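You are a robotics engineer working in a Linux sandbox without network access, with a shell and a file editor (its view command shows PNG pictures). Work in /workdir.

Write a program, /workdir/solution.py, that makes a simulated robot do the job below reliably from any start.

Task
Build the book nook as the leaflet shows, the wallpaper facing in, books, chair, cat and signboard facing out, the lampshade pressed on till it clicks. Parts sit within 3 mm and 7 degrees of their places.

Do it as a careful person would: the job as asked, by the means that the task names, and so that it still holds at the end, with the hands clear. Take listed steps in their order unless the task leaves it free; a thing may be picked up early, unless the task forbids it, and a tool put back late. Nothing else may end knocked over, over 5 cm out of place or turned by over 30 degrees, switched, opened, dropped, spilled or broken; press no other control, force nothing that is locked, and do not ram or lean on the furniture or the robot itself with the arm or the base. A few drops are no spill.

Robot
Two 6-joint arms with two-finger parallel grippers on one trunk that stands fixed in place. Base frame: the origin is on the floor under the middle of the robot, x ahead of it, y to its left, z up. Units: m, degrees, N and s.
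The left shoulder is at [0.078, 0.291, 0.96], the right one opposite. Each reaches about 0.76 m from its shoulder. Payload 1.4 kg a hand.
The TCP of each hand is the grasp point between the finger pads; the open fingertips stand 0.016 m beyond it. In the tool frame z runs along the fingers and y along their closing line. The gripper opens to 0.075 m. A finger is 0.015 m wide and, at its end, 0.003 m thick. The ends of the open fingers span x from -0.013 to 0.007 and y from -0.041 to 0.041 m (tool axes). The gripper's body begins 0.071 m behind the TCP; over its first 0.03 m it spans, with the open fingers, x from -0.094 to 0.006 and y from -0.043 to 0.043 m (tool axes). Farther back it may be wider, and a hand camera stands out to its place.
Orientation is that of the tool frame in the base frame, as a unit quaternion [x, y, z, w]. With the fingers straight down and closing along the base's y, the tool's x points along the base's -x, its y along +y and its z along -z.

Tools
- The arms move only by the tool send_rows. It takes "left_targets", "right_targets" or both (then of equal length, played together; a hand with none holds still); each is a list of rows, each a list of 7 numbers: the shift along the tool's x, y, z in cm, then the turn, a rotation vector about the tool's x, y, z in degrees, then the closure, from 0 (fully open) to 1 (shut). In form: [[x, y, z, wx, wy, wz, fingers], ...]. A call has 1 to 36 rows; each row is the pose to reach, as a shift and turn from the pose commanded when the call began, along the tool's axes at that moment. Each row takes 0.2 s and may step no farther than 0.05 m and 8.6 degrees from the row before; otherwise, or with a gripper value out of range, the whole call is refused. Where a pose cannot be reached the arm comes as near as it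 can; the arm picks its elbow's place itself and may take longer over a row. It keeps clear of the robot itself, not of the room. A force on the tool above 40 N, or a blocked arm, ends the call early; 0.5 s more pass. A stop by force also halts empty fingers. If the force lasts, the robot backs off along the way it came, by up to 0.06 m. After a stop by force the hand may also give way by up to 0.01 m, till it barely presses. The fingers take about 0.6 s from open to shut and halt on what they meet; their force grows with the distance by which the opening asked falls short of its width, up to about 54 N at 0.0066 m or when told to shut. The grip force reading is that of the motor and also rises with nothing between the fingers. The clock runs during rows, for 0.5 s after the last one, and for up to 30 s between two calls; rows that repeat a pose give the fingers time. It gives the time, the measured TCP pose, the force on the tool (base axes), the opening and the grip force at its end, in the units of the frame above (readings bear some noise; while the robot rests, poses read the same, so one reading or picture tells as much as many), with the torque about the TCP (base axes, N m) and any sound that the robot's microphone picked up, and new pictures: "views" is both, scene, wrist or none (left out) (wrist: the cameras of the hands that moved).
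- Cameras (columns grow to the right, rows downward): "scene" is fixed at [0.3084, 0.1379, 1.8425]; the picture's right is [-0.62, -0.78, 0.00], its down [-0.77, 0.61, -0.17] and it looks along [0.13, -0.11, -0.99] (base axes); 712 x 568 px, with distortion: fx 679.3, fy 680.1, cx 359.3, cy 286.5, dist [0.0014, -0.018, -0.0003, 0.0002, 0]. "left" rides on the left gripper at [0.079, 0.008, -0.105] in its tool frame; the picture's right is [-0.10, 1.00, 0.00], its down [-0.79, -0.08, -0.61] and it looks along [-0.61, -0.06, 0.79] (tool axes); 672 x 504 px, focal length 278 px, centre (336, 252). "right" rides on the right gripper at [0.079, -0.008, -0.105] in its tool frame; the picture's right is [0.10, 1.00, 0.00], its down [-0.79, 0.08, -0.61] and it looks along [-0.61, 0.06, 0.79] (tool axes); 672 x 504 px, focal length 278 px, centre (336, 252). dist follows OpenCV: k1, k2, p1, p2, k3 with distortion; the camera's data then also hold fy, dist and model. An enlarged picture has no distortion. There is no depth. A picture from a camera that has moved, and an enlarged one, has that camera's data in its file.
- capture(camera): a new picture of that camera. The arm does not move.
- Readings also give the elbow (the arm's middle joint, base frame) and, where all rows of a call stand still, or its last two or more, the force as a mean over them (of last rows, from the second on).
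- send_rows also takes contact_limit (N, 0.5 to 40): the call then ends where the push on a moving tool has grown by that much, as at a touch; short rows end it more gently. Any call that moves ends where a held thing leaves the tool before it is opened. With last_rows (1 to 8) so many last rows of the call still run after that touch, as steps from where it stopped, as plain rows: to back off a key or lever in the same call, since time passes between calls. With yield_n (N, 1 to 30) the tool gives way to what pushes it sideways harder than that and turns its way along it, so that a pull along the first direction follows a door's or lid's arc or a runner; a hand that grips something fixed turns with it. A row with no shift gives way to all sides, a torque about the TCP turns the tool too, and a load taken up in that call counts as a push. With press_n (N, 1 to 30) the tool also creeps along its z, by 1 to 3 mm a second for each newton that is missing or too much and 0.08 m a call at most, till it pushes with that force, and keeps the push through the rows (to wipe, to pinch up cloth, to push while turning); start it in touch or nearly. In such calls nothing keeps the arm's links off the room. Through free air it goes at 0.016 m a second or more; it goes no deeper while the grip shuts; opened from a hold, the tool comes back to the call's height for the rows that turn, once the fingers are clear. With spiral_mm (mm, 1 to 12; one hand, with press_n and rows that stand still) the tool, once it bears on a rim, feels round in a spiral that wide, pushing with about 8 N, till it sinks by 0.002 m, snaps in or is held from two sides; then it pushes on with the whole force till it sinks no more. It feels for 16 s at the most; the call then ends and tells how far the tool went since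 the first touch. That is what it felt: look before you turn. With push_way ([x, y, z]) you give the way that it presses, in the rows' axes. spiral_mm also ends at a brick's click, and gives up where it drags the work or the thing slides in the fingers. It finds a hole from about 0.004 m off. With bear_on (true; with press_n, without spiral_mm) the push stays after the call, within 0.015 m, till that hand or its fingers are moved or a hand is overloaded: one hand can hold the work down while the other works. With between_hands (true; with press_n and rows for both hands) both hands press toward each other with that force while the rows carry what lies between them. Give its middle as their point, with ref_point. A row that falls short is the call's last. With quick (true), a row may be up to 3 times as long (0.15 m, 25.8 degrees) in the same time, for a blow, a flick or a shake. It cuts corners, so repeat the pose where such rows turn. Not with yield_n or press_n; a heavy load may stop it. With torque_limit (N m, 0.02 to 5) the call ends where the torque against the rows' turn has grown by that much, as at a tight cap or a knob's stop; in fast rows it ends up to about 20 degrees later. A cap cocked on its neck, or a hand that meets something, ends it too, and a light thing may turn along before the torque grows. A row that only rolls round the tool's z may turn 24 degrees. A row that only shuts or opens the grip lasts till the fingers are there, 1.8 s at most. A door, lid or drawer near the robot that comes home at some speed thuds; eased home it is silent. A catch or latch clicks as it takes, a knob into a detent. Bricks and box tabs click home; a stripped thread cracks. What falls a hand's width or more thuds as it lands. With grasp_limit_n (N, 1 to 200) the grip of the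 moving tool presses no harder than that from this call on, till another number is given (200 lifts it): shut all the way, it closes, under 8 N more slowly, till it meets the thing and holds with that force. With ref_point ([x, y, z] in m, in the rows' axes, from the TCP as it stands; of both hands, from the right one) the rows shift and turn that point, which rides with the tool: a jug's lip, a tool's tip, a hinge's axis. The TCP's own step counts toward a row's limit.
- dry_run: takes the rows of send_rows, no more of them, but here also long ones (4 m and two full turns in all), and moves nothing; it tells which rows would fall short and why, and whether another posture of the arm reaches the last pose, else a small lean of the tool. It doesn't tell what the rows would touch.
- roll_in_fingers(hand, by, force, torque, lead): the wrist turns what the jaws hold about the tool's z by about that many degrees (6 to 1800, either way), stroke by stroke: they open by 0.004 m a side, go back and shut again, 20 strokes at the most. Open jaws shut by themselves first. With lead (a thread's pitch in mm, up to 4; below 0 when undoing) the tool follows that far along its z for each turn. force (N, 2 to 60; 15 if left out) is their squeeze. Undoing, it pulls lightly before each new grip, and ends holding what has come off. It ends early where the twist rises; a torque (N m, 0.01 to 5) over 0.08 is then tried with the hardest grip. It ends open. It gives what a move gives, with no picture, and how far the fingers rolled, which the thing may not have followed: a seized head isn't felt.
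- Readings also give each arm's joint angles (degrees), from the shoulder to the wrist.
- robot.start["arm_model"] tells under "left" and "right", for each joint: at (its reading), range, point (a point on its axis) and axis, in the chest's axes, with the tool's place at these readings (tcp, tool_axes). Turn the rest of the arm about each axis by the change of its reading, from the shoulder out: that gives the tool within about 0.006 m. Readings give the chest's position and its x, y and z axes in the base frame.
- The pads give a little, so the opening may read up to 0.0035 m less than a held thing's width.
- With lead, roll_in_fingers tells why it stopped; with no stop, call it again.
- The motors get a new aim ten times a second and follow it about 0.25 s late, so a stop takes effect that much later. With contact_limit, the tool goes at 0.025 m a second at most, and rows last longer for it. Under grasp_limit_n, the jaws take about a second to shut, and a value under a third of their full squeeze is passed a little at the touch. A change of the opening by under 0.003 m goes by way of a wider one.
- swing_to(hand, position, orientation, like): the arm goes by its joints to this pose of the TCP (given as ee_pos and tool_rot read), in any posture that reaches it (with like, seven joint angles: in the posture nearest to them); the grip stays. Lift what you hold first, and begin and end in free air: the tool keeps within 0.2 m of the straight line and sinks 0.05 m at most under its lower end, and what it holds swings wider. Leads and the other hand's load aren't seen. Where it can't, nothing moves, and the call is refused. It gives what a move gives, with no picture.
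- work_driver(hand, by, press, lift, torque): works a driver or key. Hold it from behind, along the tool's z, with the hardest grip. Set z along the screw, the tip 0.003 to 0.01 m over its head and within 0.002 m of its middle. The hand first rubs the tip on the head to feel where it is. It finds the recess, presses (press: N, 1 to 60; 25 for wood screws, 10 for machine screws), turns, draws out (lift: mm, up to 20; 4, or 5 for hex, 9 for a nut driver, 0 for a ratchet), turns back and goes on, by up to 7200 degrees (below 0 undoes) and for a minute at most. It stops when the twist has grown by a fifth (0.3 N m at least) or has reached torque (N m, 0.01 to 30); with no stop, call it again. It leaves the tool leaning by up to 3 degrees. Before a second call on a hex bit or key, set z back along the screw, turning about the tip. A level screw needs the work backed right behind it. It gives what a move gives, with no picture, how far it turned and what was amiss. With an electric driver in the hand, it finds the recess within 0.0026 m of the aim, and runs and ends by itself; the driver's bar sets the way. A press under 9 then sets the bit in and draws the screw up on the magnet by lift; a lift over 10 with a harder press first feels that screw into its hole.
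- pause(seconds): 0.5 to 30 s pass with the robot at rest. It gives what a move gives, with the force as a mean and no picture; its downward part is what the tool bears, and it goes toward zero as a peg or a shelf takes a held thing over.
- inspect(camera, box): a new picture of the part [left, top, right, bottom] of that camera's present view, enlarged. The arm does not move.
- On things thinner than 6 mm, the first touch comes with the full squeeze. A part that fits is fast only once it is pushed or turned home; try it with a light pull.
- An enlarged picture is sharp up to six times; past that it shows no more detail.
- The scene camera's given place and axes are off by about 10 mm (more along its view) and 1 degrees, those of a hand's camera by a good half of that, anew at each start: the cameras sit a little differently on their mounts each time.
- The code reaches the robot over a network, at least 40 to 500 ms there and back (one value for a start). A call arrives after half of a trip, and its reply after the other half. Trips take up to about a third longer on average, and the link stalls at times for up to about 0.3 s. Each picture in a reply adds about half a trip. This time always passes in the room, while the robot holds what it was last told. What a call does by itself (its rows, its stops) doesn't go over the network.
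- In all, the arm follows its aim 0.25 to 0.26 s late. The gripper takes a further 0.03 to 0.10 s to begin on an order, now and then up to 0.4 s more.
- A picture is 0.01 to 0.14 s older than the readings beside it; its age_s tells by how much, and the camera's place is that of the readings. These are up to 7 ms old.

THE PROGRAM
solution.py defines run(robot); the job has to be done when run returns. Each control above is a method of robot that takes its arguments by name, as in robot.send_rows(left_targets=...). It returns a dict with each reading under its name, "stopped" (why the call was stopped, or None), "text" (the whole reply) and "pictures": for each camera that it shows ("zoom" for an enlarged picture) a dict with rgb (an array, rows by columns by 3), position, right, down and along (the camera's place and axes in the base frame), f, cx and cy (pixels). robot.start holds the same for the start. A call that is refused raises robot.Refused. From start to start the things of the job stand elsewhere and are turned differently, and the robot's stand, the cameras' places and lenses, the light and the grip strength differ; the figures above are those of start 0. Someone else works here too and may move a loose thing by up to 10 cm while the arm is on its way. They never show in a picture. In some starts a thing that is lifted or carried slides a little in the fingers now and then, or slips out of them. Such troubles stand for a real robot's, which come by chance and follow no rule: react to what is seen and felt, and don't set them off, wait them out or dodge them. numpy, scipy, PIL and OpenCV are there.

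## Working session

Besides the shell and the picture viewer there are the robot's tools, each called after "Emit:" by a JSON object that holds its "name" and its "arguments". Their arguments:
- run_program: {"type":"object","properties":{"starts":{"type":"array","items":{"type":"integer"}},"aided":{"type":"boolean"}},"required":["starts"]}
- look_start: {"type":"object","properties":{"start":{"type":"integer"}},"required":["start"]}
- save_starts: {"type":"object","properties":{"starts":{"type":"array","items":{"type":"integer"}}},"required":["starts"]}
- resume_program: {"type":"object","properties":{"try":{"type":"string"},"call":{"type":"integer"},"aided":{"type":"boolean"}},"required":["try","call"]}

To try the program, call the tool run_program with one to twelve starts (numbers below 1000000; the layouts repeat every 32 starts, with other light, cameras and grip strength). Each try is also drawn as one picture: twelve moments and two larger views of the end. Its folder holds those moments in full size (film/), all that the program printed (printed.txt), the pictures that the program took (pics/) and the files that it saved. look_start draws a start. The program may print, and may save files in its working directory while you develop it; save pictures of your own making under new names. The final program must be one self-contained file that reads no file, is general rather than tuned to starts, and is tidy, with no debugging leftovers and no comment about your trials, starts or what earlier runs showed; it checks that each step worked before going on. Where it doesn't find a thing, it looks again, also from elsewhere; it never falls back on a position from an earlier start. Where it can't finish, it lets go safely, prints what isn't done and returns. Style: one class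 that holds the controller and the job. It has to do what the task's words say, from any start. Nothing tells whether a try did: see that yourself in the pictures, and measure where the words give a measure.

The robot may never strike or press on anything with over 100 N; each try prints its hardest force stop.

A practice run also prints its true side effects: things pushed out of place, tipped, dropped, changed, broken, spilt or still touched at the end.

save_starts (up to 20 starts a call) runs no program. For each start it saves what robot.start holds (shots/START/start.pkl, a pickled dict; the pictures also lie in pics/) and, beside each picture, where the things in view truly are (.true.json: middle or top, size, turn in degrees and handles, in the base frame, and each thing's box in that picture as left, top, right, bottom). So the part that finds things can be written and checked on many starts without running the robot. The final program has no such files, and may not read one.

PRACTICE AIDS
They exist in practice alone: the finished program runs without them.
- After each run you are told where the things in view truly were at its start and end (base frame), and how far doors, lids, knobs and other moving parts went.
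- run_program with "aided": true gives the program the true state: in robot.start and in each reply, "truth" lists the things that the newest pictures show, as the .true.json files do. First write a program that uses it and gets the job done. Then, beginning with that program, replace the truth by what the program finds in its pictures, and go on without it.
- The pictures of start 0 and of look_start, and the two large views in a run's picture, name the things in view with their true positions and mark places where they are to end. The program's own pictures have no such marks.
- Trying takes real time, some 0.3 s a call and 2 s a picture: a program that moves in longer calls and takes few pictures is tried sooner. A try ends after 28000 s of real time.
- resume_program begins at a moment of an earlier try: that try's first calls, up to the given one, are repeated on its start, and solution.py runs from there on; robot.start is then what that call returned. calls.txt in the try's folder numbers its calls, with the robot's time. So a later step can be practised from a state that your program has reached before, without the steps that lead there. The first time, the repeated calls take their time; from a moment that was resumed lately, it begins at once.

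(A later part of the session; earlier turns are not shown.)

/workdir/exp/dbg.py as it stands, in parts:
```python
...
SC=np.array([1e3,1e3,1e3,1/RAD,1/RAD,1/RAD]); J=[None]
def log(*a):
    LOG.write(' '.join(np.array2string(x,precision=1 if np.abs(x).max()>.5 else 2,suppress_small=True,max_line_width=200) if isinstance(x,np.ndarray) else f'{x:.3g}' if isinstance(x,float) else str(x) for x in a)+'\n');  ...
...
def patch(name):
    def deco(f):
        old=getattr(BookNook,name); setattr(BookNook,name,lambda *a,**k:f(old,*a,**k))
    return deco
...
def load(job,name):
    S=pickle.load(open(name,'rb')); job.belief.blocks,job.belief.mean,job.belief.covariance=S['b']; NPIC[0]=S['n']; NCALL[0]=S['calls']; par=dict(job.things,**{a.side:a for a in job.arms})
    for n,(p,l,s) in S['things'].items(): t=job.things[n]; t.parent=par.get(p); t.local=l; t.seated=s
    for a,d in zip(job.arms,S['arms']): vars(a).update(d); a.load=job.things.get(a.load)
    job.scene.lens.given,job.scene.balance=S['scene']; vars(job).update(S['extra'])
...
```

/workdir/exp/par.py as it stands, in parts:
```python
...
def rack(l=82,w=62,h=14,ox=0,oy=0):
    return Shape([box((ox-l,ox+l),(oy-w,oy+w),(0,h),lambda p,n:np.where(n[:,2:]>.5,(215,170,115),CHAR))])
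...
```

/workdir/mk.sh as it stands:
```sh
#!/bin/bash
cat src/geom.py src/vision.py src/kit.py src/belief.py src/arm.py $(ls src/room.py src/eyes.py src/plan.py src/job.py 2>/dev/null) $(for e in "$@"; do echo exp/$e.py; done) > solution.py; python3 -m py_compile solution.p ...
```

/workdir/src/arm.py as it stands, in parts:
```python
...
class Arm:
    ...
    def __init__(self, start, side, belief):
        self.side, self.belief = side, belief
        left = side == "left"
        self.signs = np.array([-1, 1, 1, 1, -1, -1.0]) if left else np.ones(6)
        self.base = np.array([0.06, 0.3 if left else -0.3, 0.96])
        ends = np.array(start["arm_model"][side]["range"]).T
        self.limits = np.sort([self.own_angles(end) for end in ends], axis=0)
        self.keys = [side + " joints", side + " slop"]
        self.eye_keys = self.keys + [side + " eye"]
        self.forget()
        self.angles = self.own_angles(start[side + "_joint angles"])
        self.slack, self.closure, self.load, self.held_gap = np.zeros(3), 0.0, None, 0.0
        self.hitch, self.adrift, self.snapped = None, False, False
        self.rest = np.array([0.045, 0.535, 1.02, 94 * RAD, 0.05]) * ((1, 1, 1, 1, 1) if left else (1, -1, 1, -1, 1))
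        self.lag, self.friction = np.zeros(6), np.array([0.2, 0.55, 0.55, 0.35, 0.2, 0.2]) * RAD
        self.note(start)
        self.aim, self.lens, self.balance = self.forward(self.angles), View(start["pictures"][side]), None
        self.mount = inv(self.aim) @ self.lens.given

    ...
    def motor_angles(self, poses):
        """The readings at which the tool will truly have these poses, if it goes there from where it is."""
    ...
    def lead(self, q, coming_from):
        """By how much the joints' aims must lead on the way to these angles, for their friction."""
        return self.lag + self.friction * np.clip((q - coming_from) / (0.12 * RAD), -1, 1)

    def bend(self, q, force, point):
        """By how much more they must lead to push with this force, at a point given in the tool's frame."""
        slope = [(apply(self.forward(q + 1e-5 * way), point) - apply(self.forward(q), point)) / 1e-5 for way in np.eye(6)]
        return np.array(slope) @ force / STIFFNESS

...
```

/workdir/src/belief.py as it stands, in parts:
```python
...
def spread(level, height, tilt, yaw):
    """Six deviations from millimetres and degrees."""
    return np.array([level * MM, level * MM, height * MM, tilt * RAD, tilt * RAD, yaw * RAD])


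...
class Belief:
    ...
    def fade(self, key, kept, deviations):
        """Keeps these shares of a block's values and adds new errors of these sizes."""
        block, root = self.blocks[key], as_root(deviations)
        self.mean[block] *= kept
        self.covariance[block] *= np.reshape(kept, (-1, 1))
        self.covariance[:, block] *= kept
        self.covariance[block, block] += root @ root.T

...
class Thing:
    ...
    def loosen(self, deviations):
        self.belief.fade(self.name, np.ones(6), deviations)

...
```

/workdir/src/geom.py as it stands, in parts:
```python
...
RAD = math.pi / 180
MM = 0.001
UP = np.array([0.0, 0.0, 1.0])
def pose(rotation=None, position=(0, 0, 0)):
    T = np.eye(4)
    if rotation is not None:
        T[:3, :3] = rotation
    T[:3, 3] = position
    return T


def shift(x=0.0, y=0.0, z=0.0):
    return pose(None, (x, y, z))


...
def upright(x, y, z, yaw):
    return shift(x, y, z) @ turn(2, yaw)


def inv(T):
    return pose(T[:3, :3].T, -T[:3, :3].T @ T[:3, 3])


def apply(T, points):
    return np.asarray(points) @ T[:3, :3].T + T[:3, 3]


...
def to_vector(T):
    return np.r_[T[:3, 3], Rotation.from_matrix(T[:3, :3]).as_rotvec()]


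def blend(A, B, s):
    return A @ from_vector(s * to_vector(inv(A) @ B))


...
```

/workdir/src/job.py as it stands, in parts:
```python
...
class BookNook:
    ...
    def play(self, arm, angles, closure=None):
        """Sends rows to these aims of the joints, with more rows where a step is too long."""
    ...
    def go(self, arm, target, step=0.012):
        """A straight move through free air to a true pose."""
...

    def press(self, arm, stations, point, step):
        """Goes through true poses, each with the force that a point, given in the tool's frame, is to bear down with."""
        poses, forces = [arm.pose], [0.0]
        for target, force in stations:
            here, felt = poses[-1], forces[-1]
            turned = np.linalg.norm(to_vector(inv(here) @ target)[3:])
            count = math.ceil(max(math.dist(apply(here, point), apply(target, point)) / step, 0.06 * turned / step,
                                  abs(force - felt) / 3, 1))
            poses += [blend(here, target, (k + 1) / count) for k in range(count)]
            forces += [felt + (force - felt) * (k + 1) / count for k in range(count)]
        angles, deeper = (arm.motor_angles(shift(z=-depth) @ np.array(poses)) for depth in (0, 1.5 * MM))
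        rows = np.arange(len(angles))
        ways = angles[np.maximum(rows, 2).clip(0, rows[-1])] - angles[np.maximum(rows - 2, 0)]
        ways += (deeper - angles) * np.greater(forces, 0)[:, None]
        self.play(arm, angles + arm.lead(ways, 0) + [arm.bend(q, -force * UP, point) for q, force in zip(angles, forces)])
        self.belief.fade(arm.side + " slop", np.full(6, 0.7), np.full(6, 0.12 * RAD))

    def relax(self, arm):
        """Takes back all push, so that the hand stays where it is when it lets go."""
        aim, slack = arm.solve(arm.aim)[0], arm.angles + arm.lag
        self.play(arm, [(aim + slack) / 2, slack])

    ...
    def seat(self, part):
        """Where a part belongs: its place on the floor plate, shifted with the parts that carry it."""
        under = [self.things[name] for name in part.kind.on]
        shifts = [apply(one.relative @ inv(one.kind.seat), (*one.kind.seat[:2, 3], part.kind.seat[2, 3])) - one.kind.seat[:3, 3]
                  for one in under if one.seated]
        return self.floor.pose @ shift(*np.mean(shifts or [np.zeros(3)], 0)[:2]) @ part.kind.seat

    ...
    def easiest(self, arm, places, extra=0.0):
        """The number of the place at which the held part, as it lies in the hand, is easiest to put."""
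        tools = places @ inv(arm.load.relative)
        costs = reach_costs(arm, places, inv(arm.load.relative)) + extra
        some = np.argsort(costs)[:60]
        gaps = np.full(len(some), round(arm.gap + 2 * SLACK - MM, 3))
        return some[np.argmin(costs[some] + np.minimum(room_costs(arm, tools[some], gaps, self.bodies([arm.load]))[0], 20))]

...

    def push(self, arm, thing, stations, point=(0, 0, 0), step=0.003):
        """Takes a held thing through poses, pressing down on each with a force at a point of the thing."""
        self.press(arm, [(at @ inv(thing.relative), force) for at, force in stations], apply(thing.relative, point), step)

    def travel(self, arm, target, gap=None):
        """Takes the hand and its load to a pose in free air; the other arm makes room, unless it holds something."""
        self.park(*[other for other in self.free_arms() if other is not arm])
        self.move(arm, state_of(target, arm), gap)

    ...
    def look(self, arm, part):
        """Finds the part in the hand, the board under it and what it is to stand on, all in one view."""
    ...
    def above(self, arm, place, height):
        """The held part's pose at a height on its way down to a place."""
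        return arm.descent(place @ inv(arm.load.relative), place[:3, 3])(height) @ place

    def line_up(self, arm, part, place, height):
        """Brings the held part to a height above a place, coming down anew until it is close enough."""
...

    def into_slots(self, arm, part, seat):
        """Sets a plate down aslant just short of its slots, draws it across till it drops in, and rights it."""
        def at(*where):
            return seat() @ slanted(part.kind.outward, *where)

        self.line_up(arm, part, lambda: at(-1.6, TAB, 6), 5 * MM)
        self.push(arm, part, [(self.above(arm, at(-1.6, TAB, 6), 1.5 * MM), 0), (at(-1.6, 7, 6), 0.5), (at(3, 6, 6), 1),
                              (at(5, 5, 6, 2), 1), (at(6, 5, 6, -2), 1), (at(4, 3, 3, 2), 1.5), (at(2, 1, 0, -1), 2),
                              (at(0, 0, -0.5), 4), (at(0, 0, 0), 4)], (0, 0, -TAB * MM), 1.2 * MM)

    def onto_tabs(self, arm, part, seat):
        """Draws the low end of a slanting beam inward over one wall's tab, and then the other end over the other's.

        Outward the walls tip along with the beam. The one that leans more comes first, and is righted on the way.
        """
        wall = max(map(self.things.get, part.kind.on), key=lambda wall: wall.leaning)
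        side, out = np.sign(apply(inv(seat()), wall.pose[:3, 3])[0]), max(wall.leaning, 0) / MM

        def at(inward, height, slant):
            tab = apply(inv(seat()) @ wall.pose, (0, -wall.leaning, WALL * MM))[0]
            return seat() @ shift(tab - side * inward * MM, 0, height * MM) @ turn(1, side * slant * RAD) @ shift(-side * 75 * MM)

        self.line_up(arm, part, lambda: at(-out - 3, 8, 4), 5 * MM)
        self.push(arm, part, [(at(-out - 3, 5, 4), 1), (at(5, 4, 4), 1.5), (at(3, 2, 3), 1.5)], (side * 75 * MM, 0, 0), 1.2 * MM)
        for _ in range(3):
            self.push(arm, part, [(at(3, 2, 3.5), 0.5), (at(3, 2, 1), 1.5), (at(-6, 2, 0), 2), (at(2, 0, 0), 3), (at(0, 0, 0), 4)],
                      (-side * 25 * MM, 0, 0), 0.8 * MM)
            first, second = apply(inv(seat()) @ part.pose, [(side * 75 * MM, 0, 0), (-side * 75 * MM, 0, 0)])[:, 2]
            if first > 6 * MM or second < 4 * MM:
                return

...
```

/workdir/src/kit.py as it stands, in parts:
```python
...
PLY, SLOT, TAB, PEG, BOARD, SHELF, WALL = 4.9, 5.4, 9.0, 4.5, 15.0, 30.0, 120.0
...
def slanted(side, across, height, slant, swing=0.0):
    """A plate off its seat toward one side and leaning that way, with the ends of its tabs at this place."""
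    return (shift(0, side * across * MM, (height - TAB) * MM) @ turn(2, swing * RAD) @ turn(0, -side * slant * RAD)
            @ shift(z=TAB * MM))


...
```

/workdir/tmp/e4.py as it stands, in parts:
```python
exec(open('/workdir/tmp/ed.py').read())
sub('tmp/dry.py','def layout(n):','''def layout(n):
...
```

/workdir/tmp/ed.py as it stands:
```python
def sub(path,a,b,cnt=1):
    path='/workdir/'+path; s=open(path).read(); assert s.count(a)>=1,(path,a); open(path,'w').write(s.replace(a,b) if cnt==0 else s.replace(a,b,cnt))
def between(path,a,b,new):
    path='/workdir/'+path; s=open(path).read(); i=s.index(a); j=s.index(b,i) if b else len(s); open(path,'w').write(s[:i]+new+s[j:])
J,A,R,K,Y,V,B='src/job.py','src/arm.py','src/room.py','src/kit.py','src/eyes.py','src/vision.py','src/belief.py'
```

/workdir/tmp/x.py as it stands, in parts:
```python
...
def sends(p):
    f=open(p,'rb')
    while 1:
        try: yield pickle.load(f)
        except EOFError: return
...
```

```bash
cd /workdir; cat src/belief.py src/room.py
```

```text
# ---------------------------------------------------------------- what is known of the places

def slight(T):
    """Shift and rotation vector of a pose that is nearly none."""
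    return np.array([*T[:3, 3], (T[2, 1] - T[1, 2]) / 2, (T[0, 2] - T[2, 0]) / 2, (T[1, 0] - T[0, 1]) / 2])


def spread(level, height, tilt, yaw):
    """Six deviations from millimetres and degrees."""
    return np.array([level * MM, level * MM, height * MM, tilt * RAD, tilt * RAD, yaw * RAD])


def as_root(deviations):
    """The root of a covariance, from itself or from six independent deviations."""
    return np.diag(deviations) if np.ndim(deviations) == 1 else deviations


class Belief:
    """One Kalman filter over the errors of the arms, the cameras and the things' poses, in named blocks."""

    def __init__(self):
        self.blocks, self.mean, self.covariance = {}, np.zeros(0), np.zeros((0, 0))

    def __getitem__(self, key):
        return self.mean[self.blocks[key]]

    def reset(self, key, deviations):
        if key not in self.blocks:
            self.blocks[key] = slice(len(self.mean), len(self.mean) + len(deviations))
            self.mean = np.pad(self.mean, (0, len(deviations)))
            self.covariance = np.pad(self.covariance, (0, len(deviations)))
        self.fade(key, np.zeros(len(deviations)), deviations)

    def fade(self, key, kept, deviations):
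        """Keeps these shares of a block's values and adds new errors of these sizes."""
        block, root = self.blocks[key], as_root(deviations)
        self.mean[block] *= kept
        self.covariance[block] *= np.reshape(kept, (-1, 1))
        self.covariance[:, block] *= kept
        self.covariance[block, block] += root @ root.T

    def linear(self, function, keys):
        """A pose that depends on these blocks, and its derivative in its own frame."""
        T = function()
        back, slope = inv(T), np.zeros((6, len(self.mean)))
        for key in set(keys):
            for i in range(self.blocks[key].start, self.blocks[key].stop):
                self.mean[i] += 1e-5
                slope[:, i] = slight(back @ function()) / 1e-5
                self.mean[i] -= 1e-5
        return T, slope

    def variance(self, slope):
        return slope @ self.covariance @ slope.T

    def replace(self, key, slope):
        """Makes a block the error of a pose with this derivative."""
        block, cross, own = self.blocks[key], slope @ self.covariance, self.variance(slope)
        self.mean[block] = 0
        self.covariance[block], self.covariance[:, block] = cross, cross.T
        self.covariance[block, block] = own

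    def learn(self, slope, information, pull):
        """Takes in a measurement, given as its information matrix and that matrix times its value."""
        cross = self.covariance @ slope.T
        gain = cross @ np.linalg.inv(np.eye(len(slope)) + information @ slope @ cross)
        self.mean += gain @ pull
        self.covariance -= gain @ information @ cross.T
        self.covariance = (self.covariance + self.covariance.T) / 2


class Thing:
    """A thing of the kit where it is believed to be: on the table, on another thing or in a hand."""

    def __init__(self, kind, belief):
        self.kind, self.name, self.shape, self.belief = kind, kind.name, kind.shape, belief
        self.parent, self.local, self.seated = None, None, False
        self.mishaps = np.zeros((2, len(kind.holds)))
        belief.reset(self.name, np.ones(6))

    @property
    def known(self):
        return self.local is not None and getattr(self.parent, "known", True)

    @property
    def keys(self):
        return [self.name] + (self.parent.keys if self.parent else [])

    @property
    def relative(self):
        return self.local @ from_vector(self.belief[self.name])

    @property
    def pose(self):
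        return self.parent.pose @ self.relative if self.parent else self.relative

    @property
    def body(self):
        return Body(self.shape, self.pose, self.name)

    @property
    def leaning(self):
        """How far a wall's top stands behind its foot."""
        return -WALL * MM * self.relative[2, 1]

    def put(self, parent, local, deviations):
        """Starts afresh from a pose in the parent's frame."""
        self.parent, self.local = parent, local
        self.belief.reset(self.name, deviations)

    def hand_over(self, parent):
        """Changes the parent, and keeps the pose and all that is known of it."""
        local, slope = self.belief.linear(lambda: inv(parent.pose) @ self.pose if parent else self.pose,
                                          self.keys + (parent.keys if parent else []))
        self.parent, self.local = parent, local
        self.belief.replace(self.name, slope)

    def loosen(self, deviations):
        self.belief.fade(self.name, np.ones(6), deviations)

    def in_grip(self, *deviations):
        """How millimetres along and degrees about the tool's axes, at the finger pads, move the held thing."""
        pad = inv(self.relative) @ shift(*PAD)
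        axes = np.block([[pad[:3, :3], np.cross(pad[:3, 3], pad[:3, :3].T).T], [np.zeros((3, 3)), pad[:3, :3]]])
        return axes * deviations * np.repeat((MM, RAD), 3)

    def settle(self):
        """Takes the thing to stand on the table, under the place where it is."""
        at = self.pose
        self.put(None, upright(*at[:2, 3], TABLE_Z - self.shape.low[2], yaw_of(at)),
                 spread(2, 0.3, 0.05, 2 if self.kind.symmetry else 0.05))


# ---------------------------------------------------------------- free room and ways through it

MARGINS = np.array([1.5, 3, 5, 8, 12, 19, 30]) * MM
CELL, MAP_CORNER, MAP_SIZE = 1.5 * MM, np.array([0.05, -0.78]), (680, 1100)


def grid(*ranges, pitch=8.0):
    """Points on the outside of a box, given in mm."""
    ticks = [np.linspace(a, b, int(math.ceil((b - a) / pitch)) + 1) for a, b in ranges]
    points = np.stack(np.meshgrid(*ticks), -1).reshape(-1, 3)
    return points[((points == points.min(0)) | (points == points.max(0))).any(1)] * MM


@functools.lru_cache(64)
def finger_cloud(gap):
    slices = []
    for z in np.r_[16:-10:-4, -12:-52:-7]:
        back, thick = np.interp(-z, (-16, 0, 40, 50), (-6, -18, -60, -95)), np.interp(-z, (-16, 10, 50), (3, 7.5, 24))
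        slices.append(grid((back, 7), (gap / MM / 2, gap / MM / 2 + thick), (z, z), pitch=5 if z > -10 else 9))
    return np.concatenate([part * (1, side, 1) for part in slices for side in (-1, 1)])


@functools.lru_cache(64)
def palm_cloud(gap):
    wide, around = gap / MM / 2 + 28, np.arange(40) * math.pi / 20
    wrist = [np.c_[r * np.cos(around) - 44, r * np.sin(around), np.full(40, z)] * MM
             for r, z in ((30, -110), (45, -137), (80, -140), (70, -195))]
    return np.concatenate([grid((-97, 7), (-wide, wide), (-50, -50), pitch=9), grid((-97, 7), (-48, 48), (-88, -62), pitch=13),
                           grid((7, 67), (-10, 10), (-122, -108), pitch=14),
                           grid((67, 95), (-22, 22), (-122, -99), pitch=10), *wrist])


class Room:
    """Maps of how high the things reach, each grown by one of the margins."""

    def __init__(self, bodies, ground=0.0):
        pieces = [apply(body.pose, solid.points) for body in bodies for solid in body.shape.solids]
        pieces = [(points[:, 2].max(), cv2.convexHull(np.int32(np.round((points[:, 1::-1] - MAP_CORNER[::-1]) / CELL * 8))))
                  for points in pieces if points[:, 2].max() > ground]
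        self.maps = np.empty((len(MARGINS), *MAP_SIZE), np.int16)
        for heights, margin in zip(self.maps, MARGINS):
            heights[:] = round((ground + margin) * 1e4)
            for top, outline in sorted(pieces, key=lambda piece: piece[0]):
                cv2.fillConvexPoly(heights, outline, round((top + margin) * 1e4), shift=3)
                cv2.polylines(heights, [outline], True, round((top + margin) * 1e4), round(2 * margin / CELL), shift=3)

    def lift(self, poses, cloud, levels):
        """By how much each pose must rise for these points, carried by it, to keep the margin of this number."""
        result, levels = np.zeros(len(poses)), np.broadcast_to(levels, len(poses)).astype(np.int32)
        for first in range(0, len(poses), 60):
            some = slice(first, first + 60)
            rows = np.float32(poses[some, :3].transpose(1, 0, 2))
            x, y, z = rows.reshape(-1, 4).dot(np.float32(np.c_[cloud, np.ones(len(cloud))].T)).reshape(3, -1, len(cloud))
            i, j = (np.clip((v - corner) / CELL + 0.5, 0, size - 1).astype(np.int32)
                    for v, corner, size in zip((x, y), MAP_CORNER.tolist(), MAP_SIZE))
            tops = self.maps.ravel()[(levels[some, None] * MAP_SIZE[0] + i) * MAP_SIZE[1] + j]
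            result[some] = (tops * np.float32(1e-4) - z).max(1)
        return result

    def clearance(self, poses, cloud):
        """For each pose, the widest margin by which these points keep clear."""
        kept = np.zeros(len(poses), int)
        for step in (4, 2, 1):
            kept += step * (self.lift(poses, cloud, kept + step - 1) < 0)
        return np.r_[0, MARGINS][kept]

    def in_sight(self, eyes, points, short=8 * MM):
        """Whether the lines from the eyes are free up to a little short of the points."""
        eyes, points = np.broadcast_arrays(eyes, points)
        lines = np.zeros((len(eyes), 4, 4))
        lines[:, :3, 3] = points + short * unit(eyes - points)
        lines[:, :3, 0] = eyes - lines[:, :3, 3]
        return self.lift(lines, np.outer(np.linspace(0, 1, 50) ** 2, (1, 0, 0)), 0) < 0


def poses_of(states):
    """Tool poses from rows of x, y, z, heading and lean."""
    x, y, z, heading, lean = np.moveaxis(np.asarray(states, float), -1, 0)
    ch, sh, cl, sl, none = np.cos(heading), np.sin(heading), np.cos(lean), np.sin(lean), 0 * x
    rows = [(-ch * cl, -sh, ch * sl, x), (-sh * cl, ch, sh * sl, y), (-sl, none, -cl, z), (none, none, none, none + 1)]
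    return np.stack([np.stack(row, -1) for row in rows], -2)


def state_of(T, arm):
    """The reverse, with the heading counted the way that this arm's wrist can turn."""
    azimuth = math.atan2(*(T[1::-1, 3] - arm.base[1::-1]))
    return np.r_[T[:3, 3], azimuth + wrap(math.atan2(-T[0, 1], T[1, 1]) - azimuth), math.atan2(-T[2, 0], -T[2, 2])]


LEVEL_SCALE = np.array([1, 1, 0, 0.12, 0.2])


def arch(along, heights):
    """The lowest bow that stays above these heights."""
    points = np.r_[np.c_[along, heights], [(along[0], -1), (along[-1], -1)]]
    top = np.sort([k for k in ConvexHull(points).vertices if k < len(along)])
    return np.interp(along, along[top], heights[top])


def find_way(arm, room, cloud, start, goal):
    """States of the tool, one for each row, on a way that keeps well clear of all things; None if there is none."""
    ends, random = np.array([start, goal]), np.random.default_rng(0)
    own = room.clearance(poses_of(ends), cloud)
    own[own == 0] = -3 * MM
    _, own_joints, own_stretch = arm.solve(poses_of(ends))

    def length(a, b):
        return np.linalg.norm((b - a) * LEVEL_SCALE, axis=-1)

    def reachable(states):
        _, joints, stretch = arm.solve(poses_of(states))
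        return (joints > min(3 * RAD, own_joints.min() - 0.5 * RAD)) & (stretch > min(4 * MM, own_stretch.min() - MM))

    def needed(states, margin):
        wanted = np.minimum(margin, (own + 0.7 * length(states[:, None], ends)).min(1))
        levels = np.searchsorted(MARGINS, wanted + 1e-6) - 1
        return (states[:, 2] + room.lift(poses_of(states), cloud, np.maximum(levels, 0))) * (levels >= 0)

    def course(a, b, margin):
        states = np.linspace(a, b, int(length(a, b) / (0.5 * margin)) + 2)
        out = np.array([a, b])[:, :2] - arm.base[:2]
        radius, azimuth = (np.linspace(*pair, len(states)) for pair in (np.hypot(*out.T), np.arctan2(*out.T[::-1])))
        states[:, :2] = arm.base[:2] + radius[:, None] * np.c_[np.cos(azimuth), np.sin(azimuth)]
        along = np.cumsum(np.r_[0, length(states[:-1], states[1:]) + 1e-6])
        states[:, 2] = arch(along, np.maximum(states[:, 2], ndimage.maximum_filter1d(needed(states, margin), 3)))
        return states if reachable(states).all() else None

    steps = [(far * math.cos(end[3] + a), far * math.sin(end[3] + a), 0, 0, 0) + end for end in ends
             for a in np.arange(8) * math.pi / 4 for far in (0.05, 0.11, 0.18)]
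    between = start + random.random((150, 1)) * (goal - start)
    between[:, :2] += (arm.base[:2] - between[:, :2]) * random.uniform(-0.3, 0.55, (150, 1))
    between += random.normal(size=(150, 5)) * (0.04, 0.04, 0, 0.3, 0.25)
    for margin in MARGINS[:1:-1]:
        legs = [course(start, goal, margin)]
        if legs[0] is None:
            nodes = np.r_[steps, between]
            nodes[:, 2] = np.maximum(nodes[:, 2], needed(nodes, margin))
            nodes = nodes[reachable(nodes)]
            nodes = nodes[np.argsort(length(start, nodes) + length(nodes, goal))]
            legs = join(nodes, ends, functools.partial(course, margin=margin), length)
        if legs:
            return paced(np.concatenate([[start], *legs, [goal]]), room, cloud)
    return None


def join(nodes, ends, course, length):
    """Legs from one end to the other by way of one node, or else of two."""
    firsts, lasts = [], []
    for node in nodes:
        first, last = course(ends[0], node), course(node, ends[1])
        if first is not None and last is not None:
            return [first, last]
        firsts += [] if first is None else [first]
        lasts += [] if last is None else [last]
    pairs = sorted(itertools.product(firsts, lasts),
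                   key=lambda pair: sum(length(*leg) for leg in itertools.pairwise((ends[0], pair[0][-1], pair[1][0], ends[1]))))
    for first, last in pairs[:250]:
        middle = course(first[-1], last[0])
        if middle is not None:
            return [first, middle, last]
    return None


def paced(states, room, cloud):
    """One state for each row: slow at the ends, at sharp corners and where there is little room."""
    steps = np.diff(states, axis=0) * (1, 1, 1, 0.27, 0.27)
    keep = np.linalg.norm(steps, axis=1) > 1e-5
    states, steps = states[np.r_[True, keep]], steps[keep]
    along = np.cumsum(np.r_[0, np.linalg.norm(steps, axis=1)])
    straight = np.r_[-1, (unit(steps[1:]) * unit(steps[:-1])).sum(1), -1][:len(along)]

    def at(places):
        return np.stack([np.interp(places, along, column) for column in states.T], -1)

    places, rows = np.r_[along, np.arange(0, along[-1], 8 * MM)], [0.0]
    limits = 5 * MM + room.clearance(poses_of(at(places)), cloud)
    limits[:len(along)] *= np.maximum(straight, 5 * MM / limits[:len(along)])
    while rows[-1] < along[-1]:
        rows.append(rows[-1] + np.sqrt(limits ** 2 + 8 * MM * np.abs(places - rows[-1])).min())
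    return at(np.array(rows[1:] or [1.0]) * along[-1] / max(rows[-1], 1e-9))


def ramp(value, least, plenty):
    """A cost that is 0 where there is plenty, 2 at the least that will do and endless below."""
    return np.where(value < least, np.inf, 2 * (np.maximum(plenty - value, 0) / (plenty - least)) ** 2)


def reach_costs(arm, places, holds, path=LIFT):
    """How hard it is for an arm to take a thing at these places, and with these holds, through the poses of a path."""
    costs = []
    for step in path:
        q, joints, stretch = arm.solve(places @ step @ holds)
        costs.append(ramp(joints, 4 * RAD, 14 * RAD) + ramp(stretch, 3 * MM, 30 * MM)
                     + 0.3 * np.abs(q[..., 4]) + 0.15 * np.abs(q[..., 5]))
    return np.max(costs, 0)


def room_costs(arm, tools, gaps, others, *gripped):
    """How hard it is to have the hand at these poses, and by how much the fingers keep clear of the other bodies."""
    room, whole = Room(others), Room(others + list(gripped), TABLE_Z)
    fingers, palm = np.zeros(len(tools)), np.zeros(len(tools))
    for gap in np.unique(gaps):
        fingers[gaps == gap] = room.clearance(shift(z=4 * MM) @ tools[gaps == gap], finger_cloud(gap))
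        palm[gaps == gap] = whole.clearance(tools[gaps == gap], palm_cloud(gap))
    seen = room.in_sight((tools @ arm.mount)[:, :3, 3], tools[:, :3, 3])
    return 2 * ramp(fingers, 1.4 * MM, 9 * MM) + 1.5 * ramp(palm, 2.9 * MM, 14 * MM) + 2.0 * ~seen, fingers


def drag_costs(ways):
    """How hard it is to draw a rack these ways by a wall in it, which gives way to a pull along its length."""
    x, y, *_, angle = ways.T
    along = np.maximum(np.abs(x), np.abs(x * np.cos(angle) + y * np.sin(angle)))
    return ramp(-along / np.linalg.norm([x, y, 0.09 * angle + 1e-9], axis=0), -0.65, -0.3)


def cheapest(costs, *additions):
    """The number of the least cost, once these functions are added, which are called only while more than 1 may be gained."""
    costs, stages = np.array(costs, float), np.zeros(len(costs), int)
    while stages[k := np.argmin(costs)] < len(additions) and costs[k] < np.inf:
        costs[k] += additions[stages[k]](k) - 1
        stages[k] += 1
    return k


def corners_at(poses, shape):
    return np.einsum("nij,kj->nki", poses[:, :3, :3], shape.corners) + poses[:, None, :3, 3]


def around(at, xs, ys, angles):
    """Poses that are shifted and turned from this one, by millimetres and degrees."""
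    return np.array([shift(x * MM, y * MM) @ at @ turn(2, angle * RAD) for x in xs for y in ys for angle in angles])


def footprint(*bodies):
    return cv2.convexHull(np.float32(np.concatenate([apply(body.pose, body.shape.corners)[:, :2] for body in bodies])))[:, 0]


def distance_between(one, two):
    """The widest gap along any side of two convex outlines; it is below 0 where they overlap."""
    gaps = []
    for a, b in ((one, two), (two, one)):
        normals = unit((np.roll(a, -1, 0) - a)[:, ::-1] * (1, -1))
        gaps.append(((b @ normals.T).min(0) - (a @ normals.T).max(0)).max())
    return max(gaps)
```

```bash
cd /workdir; cat > tmp/q10.py <<'E'
import pickle,sys,numpy as np
np.set_printoptions(precision=2,suppress=True,linewidth=200)
f=open(f'/workdir/runs/{sys.argv[1]}/sends.pkl','rb'); S=[]
while True:
    try: S.append(pickle.load(f))
    except EOFError: break
R=np.pi/180
print('lag',S[-1]['lag']/R,'fric',S[-1]['fr']/R, 'q',S[-1]['q']/R)
for s in S:
    if int(sys.argv[2])<=s['call']<=int(sys.argv[3]): print(s['call'],s['by'][:8],len(s['aims']),'err',(s['aims'][-1]-s['q']-s['lag'])/R,'moved',(s['q']-s['q0'])/R,np.round(s['F'],1))
E
python3 tmp/q10.py 029_start42 150 215
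```

```text
lag [ 0.03 -0.21  0.07 -0.06 -0.02  0.08] fric [0.26 0.88 0.57 0.47 0.34 0.24] q [-39.73  37.14  95.43  44.15   7.16  76.95]
150 press_fr 2 err [-0.33  1.38  0.27 -0.9   1.2  -0.07] moved [-0.34  0.08 -0.05 -0.1  -0.53 -0.46] [-0.8  1.2  2.9]
151 press_fr 3 err [-0.71  1.46  0.08 -0.85  1.15 -0.44] moved [-0.05  0.05 -0.05  0.   -0.01 -0.05] [-2.2  4.1  3.4]
152 press_fr 3 err [-0.02  1.06  1.26 -0.91  1.32  0.33] moved [ 0.39  0.08 -0.05  0.01  0.06  0.39] [ 1.7 -1.5  6.1]
153 press_fr 3 err [ 0.38  1.08  1.37 -0.89  0.91  0.24] moved [ 0.29 -0.11  0.1  -0.07  0.46  0.51] [ 1.4 -2.4  5.9]
154 press_fr 3 err [ 0.51  1.07  1.46 -0.83  0.52  0.41] moved [ 0.29 -0.08  0.11 -0.11  0.44  0.25] [ 1.2 -2.5  5.5]
155 press_fr 3 err [ 0.68  1.23  1.28 -0.52  0.19  0.53] moved [ 0.26 -0.25  0.38 -0.35  0.38  0.31] [ 0.6 -3.6  5.8]
156 press_fr 3 err [ 0.8   1.09  1.57 -0.68 -0.29  0.59] moved [ 0.31  0.06 -0.1   0.12  0.53  0.37] [ 1.  -2.9  6.6]
157 press_fr 3 err [ 0.74  1.3   1.24 -0.17 -1.1   0.35] moved [ 0.49 -0.29  0.51 -0.55  0.72  0.67] [ 0.  -4.7  6.5]
158 relax 2 err [ 0.26  0.22 -0.14  0.16 -0.04  0.18] moved [-0.26 -0.22  0.14 -0.16  0.04 -0.18] [-0.1  0.3  1.9]
160 go 5 err [-0.14 -0.7  -0.62  0.5   0.   -0.18] moved [ 0.13 -2.03 -1.29  3.01 -0.01  0.19] [ 0.3 -0.4 -2.7]
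161 go 6 err [-0.41 -0.54 -0.08  0.21 -0.54 -0.63] moved [-1.06 -0.8   5.12 -4.49 -1.42 -1.3 ] [ 4.4 -1.9 -1.9]
163 press 4 err [-0.19  0.8  -0.61  0.28 -0.26 -0.38] moved [-0.11  1.18 -1.2   1.15 -0.41 -0.38] [-4.   4.6 -0.8]
164 press_fr 3 err [-0.07  1.29 -0.33 -0.43  0.14 -0.1 ] moved [ 0.09  0.33 -0.03 -0.04  0.05  0.1 ] [-3.5  2.3  2.6]
165 press_fr 4 err [-0.29 -0.3   0.99 -0.12  0.36 -0.1 ] moved [-0.28 -0.57  0.86 -0.97 -0.21 -0.45] [ 3.5 -1.6  1.7]
166 press_fr 2 err [-0.31  0.93  1.47 -0.49  0.01 -0.76] moved [-0.13  0.19 -0.05 -0.15 -0.29 -1.61] [-0.3  0.7  3.6]
167 press_fr 4 err [0.22 0.28 1.16 0.15 0.82 0.13] moved [ 0.51 -0.67  1.04 -0.6   0.54  4.06] [ 2.3 -2.3  2.4]
168 press_fr 5 err [ 0.25  1.17 -0.45  1.15  0.47 -0.87] moved [ 0.39  3.56 -4.76  4.37  0.72 -3.56] [-2.6  1.9  0.3]
169 press_fr 4 err [ 0.27  0.89  0.25 -0.    0.46  0.4 ] moved [ 0.42  3.49 -5.6   6.2   0.91  3.02] [-4.6  3.8  2.2]
170 press_fr 2 err [ 0.34  1.79  0.15  0.01  0.57 -0.07] moved [ 0.06  0.65 -1.07  0.89  0.15 -1.25] [-2.8  1.7  3.9]
171 relax 2 err [-0.05  0.14  0.1  -0.25 -0.01 -0.15] moved [ 0.05 -0.14 -0.1   0.25  0.01  0.15] [-4.   3.5 -0.4]
173 go 5 err [ 0.07 -0.81 -0.44  0.14  0.07 -0.11] moved [-0.07 -1.69 -1.27  2.98 -0.08  0.12] [-0.3  0.3 -2.5]
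174 go 5 err [-0.04 -1.12  1.07 -0.92 -0.18  0.25] moved [ -1.14  -5.95  11.42 -12.99  -2.05  -0.97] [ 4.7 -2.8 -0.9]
176 press 5 err [ 0.27  0.9  -0.1   0.16  0.19  0.44] moved [ 0.6   0.29  1.02 -1.03  0.27  0.4 ] [-1.8  0.4  1.8]
177 press_fr 3 err [ 0.06  1.45 -0.48 -0.45  0.04  0.16] moved [-0.07  0.29 -0.5   0.54 -0.12  0.01] [-4.7  3.2  1.6]
178 press_fr 4 err [-0.33 -0.18  0.81 -0.01 -0.02 -0.25] moved [-0.27 -0.65  1.01 -1.1  -0.02  0.05] [ 3.  -2.2  1. ]
179 press_fr 2 err [-0.23  1.32  1.06 -0.01  0.08 -0.46] moved [-0.34  0.08  0.18 -0.5  -0.65 -2.06] [ 3.5 -2.6  5.7]
180 press_fr 4 err [0.15 0.39 0.99 0.35 0.62 0.26] moved [ 0.6  -0.53  0.82 -0.34  0.74  3.99] [ 2.1 -2.6  2.9]
181 press_fr 5 err [ 0.19  2.05 -0.37  0.59  0.45 -0.58] moved [ 0.33  2.89 -5.21  5.31  0.54 -3.46] [-4.8  2.4  2.9]
182 press_fr 4 err [ 0.29  2.41 -0.18 -0.15  0.6   0.28] moved [ 0.35  2.84 -5.08  5.78  0.76  3.16] [-4.8  2.3  5.3]
183 press_fr 2 err [ 0.41  2.95  0.34 -0.85  0.78 -0.33] moved [ 0.02  1.01 -1.69  1.6   0.01 -0.85] [-6.3  4.5  8.8]
184 relax 2 err [ 0.08  0.11  0.24 -0.31  0.12  0.02] moved [-0.08 -0.11 -0.24  0.31 -0.12 -0.02] [-0.5  0.2 -0.1]
186 go 5 err [-0.05 -0.82 -0.33  0.2   0.06 -0.17] moved [ 0.04 -1.68 -1.59  3.08 -0.07  0.17] [ 0.6 -0.1 -2. ]
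187 go 6 err [-0.25 -0.98  0.9  -0.65 -0.23 -0.49] moved [ -0.71  -5.    12.14 -14.18  -1.38  -0.42] [ 4.1 -2.5  0. ]
189 go 4 err [-0.29 -0.89  0.62 -0.6   0.12 -0.3 ] moved [ 0.25 -3.76  3.47 -2.16  0.41 -0.19] [ 3.7 -2.5 -0.7]
190 go 5 err [ 0.04  0.92 -0.92  0.92 -0.16 -0.1 ] moved [ 0.15  3.32 -2.29  1.03 -0.41 -0.  ] [-6.1  3.7  1.9]
192 press 5 err [-0.28  0.81 -0.19  0.04  0.05 -0.2 ] moved [-0.11  0.93 -1.13  1.17  0.29  0.12] [-3.7  3.9  1.5]
193 press_fr 3 err [-0.16  1.13 -0.1   0.11  0.05 -0.16] moved [ 0.02  0.41  0.11 -1.17 -0.15  0.  ] [-0.2 -0.1  0.7]
194 press_fr 4 err [-0.3  -0.62  1.43 -0.16 -0.07 -0.38] moved [-0.13 -0.43  0.58 -0.27  0.02 -0.04] [ 4.8 -2.8  0.5]
195 press_fr 3 err [-0.42 -0.69  1.14  0.02 -0.08 -0.49] moved [-0.01 -0.62  1.16 -0.54 -0.   -0.01] [ 4.2 -3.  -0.8]
196 press_fr 3 err [-0.48 -0.47  0.65  0.62 -0.18 -0.46] moved [-0.06 -0.74  1.36 -0.97  0.09 -0.14] [ 4.3 -2.5 -0.5]
197 press_fr 3 err [-0.47 -0.57  0.82  0.96 -0.08 -0.53] moved [-0.13 -0.42  0.69 -0.69 -0.13 -0.04] [ 4.9 -2.3 -1.5]
198 press_fr 3 err [-0.38 -0.36  0.55  0.97  0.19 -0.63] moved [-0.2  -0.73  1.13 -0.36 -0.28 -0.01] [ 5.6 -4.5 -1.5]
199 press_fr 7 err [ 0.37  1.98 -0.45 -0.51  0.71  0.16] moved [ 0.51  2.72 -4.72  5.92  0.49  0.08] [-4.1  2.   5.2]
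200 press_fr 5 err [ 0.3   2.48 -0.34 -1.5   0.41  0.46] moved [ 0.61  3.46 -5.99  6.31  1.12  0.26] [-4.7  2.4  6.9]
201 press_fr 3 err [ 0.28  3.24 -0.24 -1.84  0.42  0.45] moved [ 0.24  1.35 -2.29  2.31  0.41  0.21] [-3.7  1.2  8.6]
202 relax 2 err [ 0.04  0.11  0.21 -0.39  0.15  0.03] moved [-0.04 -0.11 -0.21  0.39 -0.15 -0.03] [-1.6 -0.4  0.4]
204 go 5 err [-0.06 -0.72 -0.51  0.04  0.07 -0.14] moved [ 0.05 -1.83 -1.47  3.41 -0.07  0.14] [-0.4  0.2 -1.8]
205 go 6 err [-0.44 -0.8   0.5  -0.3  -0.43 -0.37] moved [ -0.67  -4.25  11.16 -15.42  -1.5   -0.33] [ 4.7 -2.7 -1.6]
207 press 4 err [-0.37  0.9  -0.84  0.81 -0.25 -0.18] moved [-0.15  0.77 -0.35  0.16 -0.13  0.04] [-3.   3.7  0.2]
208 press_fr 3 err [-0.22  1.43 -0.62  0.04 -0.04 -0.12] moved [ 0.17  0.23 -0.03 -0.04  0.09  0.01] [-2.4  2.5  2.2]
209 press_fr 4 err [-0.29 -0.19  0.66  0.23 -0.11 -0.38] moved [-0.14 -0.48  0.73 -0.73  0.02 -0.01] [ 3.4 -2.5 -0.1]
210 press_fr 3 err [-0.43 -0.46  0.56  0.33 -0.08 -0.35] moved [-0.06 -0.41  0.98 -0.47 -0.06 -0.15] [ 3.6 -1.7 -0.3]
211 press_fr 3 err [-0.46 -0.64  0.79  0.68  0.04 -0.48] moved [-0.08 -0.34  0.65 -0.71 -0.12  0.01] [ 4.6 -2.9 -0.5]
212 press_fr 3 err [-0.39 -0.55  0.73  1.16  0.13 -0.49] moved [-0.19 -0.61  0.92 -0.83 -0.11 -0.1 ] [ 1.4 -1.1  0.4]
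213 press_fr 3 err [-0.44 -0.62  0.9   1.28  0.08 -0.46] moved [-0.06 -0.45  0.69 -0.48  0.05 -0.14] [ 4.9 -2.3 -0.3]
214 press_fr 7 err [ 0.21  1.7  -0.08 -0.26  0.38  0.12] moved [ 0.68  2.65 -4.6   5.71  0.71  0.32] [-7.5  4.2  5.9]
215 press_fr 5 err [ 0.42  2.68 -0.71 -0.47  0.55  0.59] moved [ 0.34  2.97 -5.24  5.52  0.66  0.04] [-5.5  3.7  7.3]
```

```bash
cd /workdir; cat > tmp/e1.py <<'E'
exec(open('/workdir/tmp/ed.py').read())
between(J,'    def press(self, arm, stations','    def relax(self','''    def press(self, arm, stations, point, step, yielding=-UP, onward=False):
        """Goes through true poses, each with the force that a point, given in the tool's frame, is to exert.

        A force that is just a number bears down. The joints' friction is allowed for as if the point were yielding
        in this direction. Onward, the push of the last call goes on unbroken.
        """
        poses, forces = ([one] for one in (arm.pressing if onward else (arm.pose, np.zeros(3))))
        for target, force in stations:
            here, felt, force = poses[-1], forces[-1], force if np.ndim(force) else -force * UP
            turned = np.linalg.norm(to_vector(inv(here) @ target)[3:])
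            count = math.ceil(max(math.dist(apply(here, point), apply(target, point)) / step, 0.06 * turned / step,
                                  np.abs((force - felt) / (0.5, 0.5, 3)).max(), 1))
            poses += [blend(here, target, (k + 1) / count) for k in range(count)]
            forces += [felt + (force - felt) * (k + 1) / count for k in range(count)]
        angles, farther = (arm.motor_angles(shift(*yielding * far) @ np.array(poses)) for far in (0, 1.5 * MM))
        rows = np.arange(len(angles))
        ways = angles[np.maximum(rows, 2).clip(0, rows[-1])] - angles[np.maximum(rows - 2, 0)]
        ways += (farther - angles) * np.any(forces, axis=1)[:, None]
        arm.pressing = poses[-1], forces[-1]
        self.play(arm, (angles + arm.lead(ways, 0) + [arm.bend(q, force, point) for q, force in zip(angles, forces)])[onward:])
        self.belief.fade(arm.side + " slop", np.full(6, 0.7), np.full(6, 0.12 * RAD))

''')
sub(J,'''point=(0, 0, 0), step=0.003):
        """Takes a held thing through poses, pressing down on each with a force at a point of the thing."""
        self.press(arm, [(at @ inv(thing.relative), force) for at, force in stations], apply(thing.relative, point), step)''',
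'''point=(0, 0, 0), step=0.003, **manner):
        """Takes a held thing through poses, each with a force at a point of the thing."""
        stations = [(at @ inv(thing.relative), force) for at, force in stations]
        self.press(arm, stations, apply(thing.relative, point), step, **manner)''')
between(J,'    def into_slots(','    def onto_tabs(','''    def into_slots(self, arm, part, seat):
        """Sets a plate down aslant just short of its slots, draws it across ever harder till it drops in, and rights it."""
        side, foot = part.kind.outward, (0, 0, -TAB * MM)

        def at(*where):
            return seat() @ slanted(side, *where)

        def push(*stations, **manner):
            self.push(arm, part, stations, foot, 1.2 * MM, **manner)
            return apply(inv(seat()) @ part.pose, foot) * (1, side, 1) - foot

        self.line_up(arm, part, lambda: at(-2, TAB, 6), 5 * MM)
        push((self.above(arm, at(-2, TAB, 6), 1.5 * MM), 0), (at(-2, 8, 6), 1))
        across = side * seat()[:3, 1]
        for pull, swing in zip((0.7, 1.4, 2.1, 2.8, 3.5), itertools.cycle((2, -2))):
            if push((at(2, 8, 6, swing), pull * across - 1.5 * UP), yielding=across, onward=True)[1] > 6 * MM:
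                return
            if push((at(2, 6, 6, -swing), 0.5 * across - 2.5 * UP), onward=True)[2] < 6.3 * MM:
                push((at(2, 1, 0, 1), 2), (at(0, 0, -0.5), 4), (at(0, 0, 0), 4), onward=True)
                return

''')
sub(A,"self.hitch, self.adrift, self.snapped = None, False, False","self.pressing, self.adrift, self.snapped = None, False, False")
E
python3 tmp/e1.py; grep -n "hitch" src/*.py
cat > exp/e15.py <<'E'
MOST_TROUBLES=0
@patch('get_to_know')
def _(old,self):
    old(self); self.unsure=set()
    self.home=self.berth=self.rack.pose; self.site=upright(.39,-.005,self.floor.pose[2,3],-118*RAD)
    self.parts=[self.things[n] for n in('cat','back beam','front beam')]
SEAT=[None]
def tabpos(job,part):
    M=inv(SEAT[0]())@part.pose; v=to_vector(M)*SC; return np.r_[(apply(M,(0,0,-TAB*MM))*1e3+(0,0,TAB))*(1,part.kind.outward,1),v[3:]]
@patch('push')
def _(old,self,arm,part,stations,*a,**k):
    old(self,arm,part,stations,*a,**k)
    if SEAT[0]: log('   ST',np.round(np.linalg.norm(np.r_[stations[-1][1],0][:2]),1),'y' if 'yielding' in k else 'd',tabpos(self,part))
@patch('insert')
def _(old,self,arm,part,seat):
    self.travel(arm,self.above(arm,seat(),part.kind.depth+17*MM)@inv(part.relative)); self.look(arm,part)
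    other=lambda: self.floor.pose@upright(-75*MM,-35*MM,0,90*RAD)
    other2=lambda: self.floor.pose@upright(-75*MM,-35*MM,0,-90*RAD)
    if self.easiest(arm,np.array([other(),other2()])): other=other2
    for name,place,side in(('in',seat,-1),('out',seat,1),('tan',other,1),('tan-',other,-1)):
        part.kind.outward=side; SEAT[0]=place
        self.travel(arm,self.above(arm,place(),part.kind.depth+17*MM)@inv(part.relative)); self.look(arm,part)
        for dy in (0,-1.5,1,0):
            log('TRIAL',name,dy)
            self.into_slots(arm,part,lambda:place()@shift(y=side*dy*MM))
            self.relax(arm); self.floor.loosen(spread(0.4, 0, 0, 0.2)); self.look(arm,part); log('   END',tabpos(self,part)); self.go(arm,shift(z=16*MM)@arm.pose)
    raise SystemError
E
./mk.sh dbg e15
```

```text
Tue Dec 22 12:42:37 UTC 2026
```

Emit:
{"name": "run_program", "arguments": {"starts": [42]}}

```text
start 42: the program ran to its end; ended at 426 s after 286 calls; force stops 0; side effects: nook cat is still touched; picture: runs/030_start42/film.png
truly, at the start (base frame, m): model floor middle [0.51, 0.015, 0.75], turned -90.0 degrees; model bookshelf middle [0.549, -0.331, 0.757], turned 90.0 degrees; model bookshelf middle [0.493, -0.169, 0.757], turned 78.0 degrees; model bookshelf middle [0.381, -0.227, 0.757], turned -120.0 degrees; model armchair middle [0.555, -0.194, 0.761], turned 67.0 degrees; model pot plant middle [0.631, 0.076, 0.752], turned 73.0 degrees; model lamp stand middle [0.485, -0.238, 0.773], turned -55.0 degrees; model footstool middle [0.356, -0.338, 0.747], turned 73.0 degrees; model table leg middle [0.349, -0.143, 0.754], turned -92.0 degrees; model table disc middle [0.493, -0.326, 0.747], turned -77.0 degrees; model teapot middle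 [0.44, -0.186, 0.748], turned -178.0 degrees; model window wall middle [0.605, 0.235, 0.809], turned -94.0 degrees; model picture wall middle [0.563, 0.238, 0.813], turned -94.0 degrees; model clock wall middle [0.521, 0.241, 0.813], turned -94.0 degrees; model signboard middle [0.418, 0.32, 0.762], turned -80.0 degrees; model railing middle [0.437, 0.216, 0.762], turned -80.0 degrees
truly, at the end (base frame, m): model floor middle [0.405, 0.0, 0.75], turned -116.0 degrees; model bookshelf middle [0.549, -0.331, 0.757], turned 90.0 degrees; model bookshelf middle [0.493, -0.169, 0.757], turned 78.0 degrees; model bookshelf middle [0.381, -0.227, 0.757], turned -120.0 degrees; model armchair middle [0.555, -0.194, 0.761], turned 67.0 degrees; model pot plant middle [0.631, 0.076, 0.752], turned 73.0 degrees; model lamp stand middle [0.485, -0.238, 0.773], turned -55.0 degrees; model footstool middle [0.356, -0.338, 0.747], turned 73.0 degrees; model table leg middle [0.349, -0.143, 0.754], turned -92.0 degrees; model table disc middle [0.493, -0.326, 0.747], turned -77.0 degrees; model teapot middle [0.44, -0.186, 0.748], turned -178.0 degrees; model window wall middle [0.605, 0.235, 0.809], turned -94.0 degrees; model picture wall middle [0.563, 0.238, 0.813], turned -94.0 degrees; model clock wall middle [0.521, 0.241, 0.813], turned -94.0 degrees; model signboard middle [0.418, 0.32, 0.762], turned -80.0 degrees; model railing middle [0.436, 0.216, 0.762], turned -80.0 degrees
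^^^^^^^
  File "solution.py", line 2634, in _
    raise SystemError
SystemError

seated 0
```

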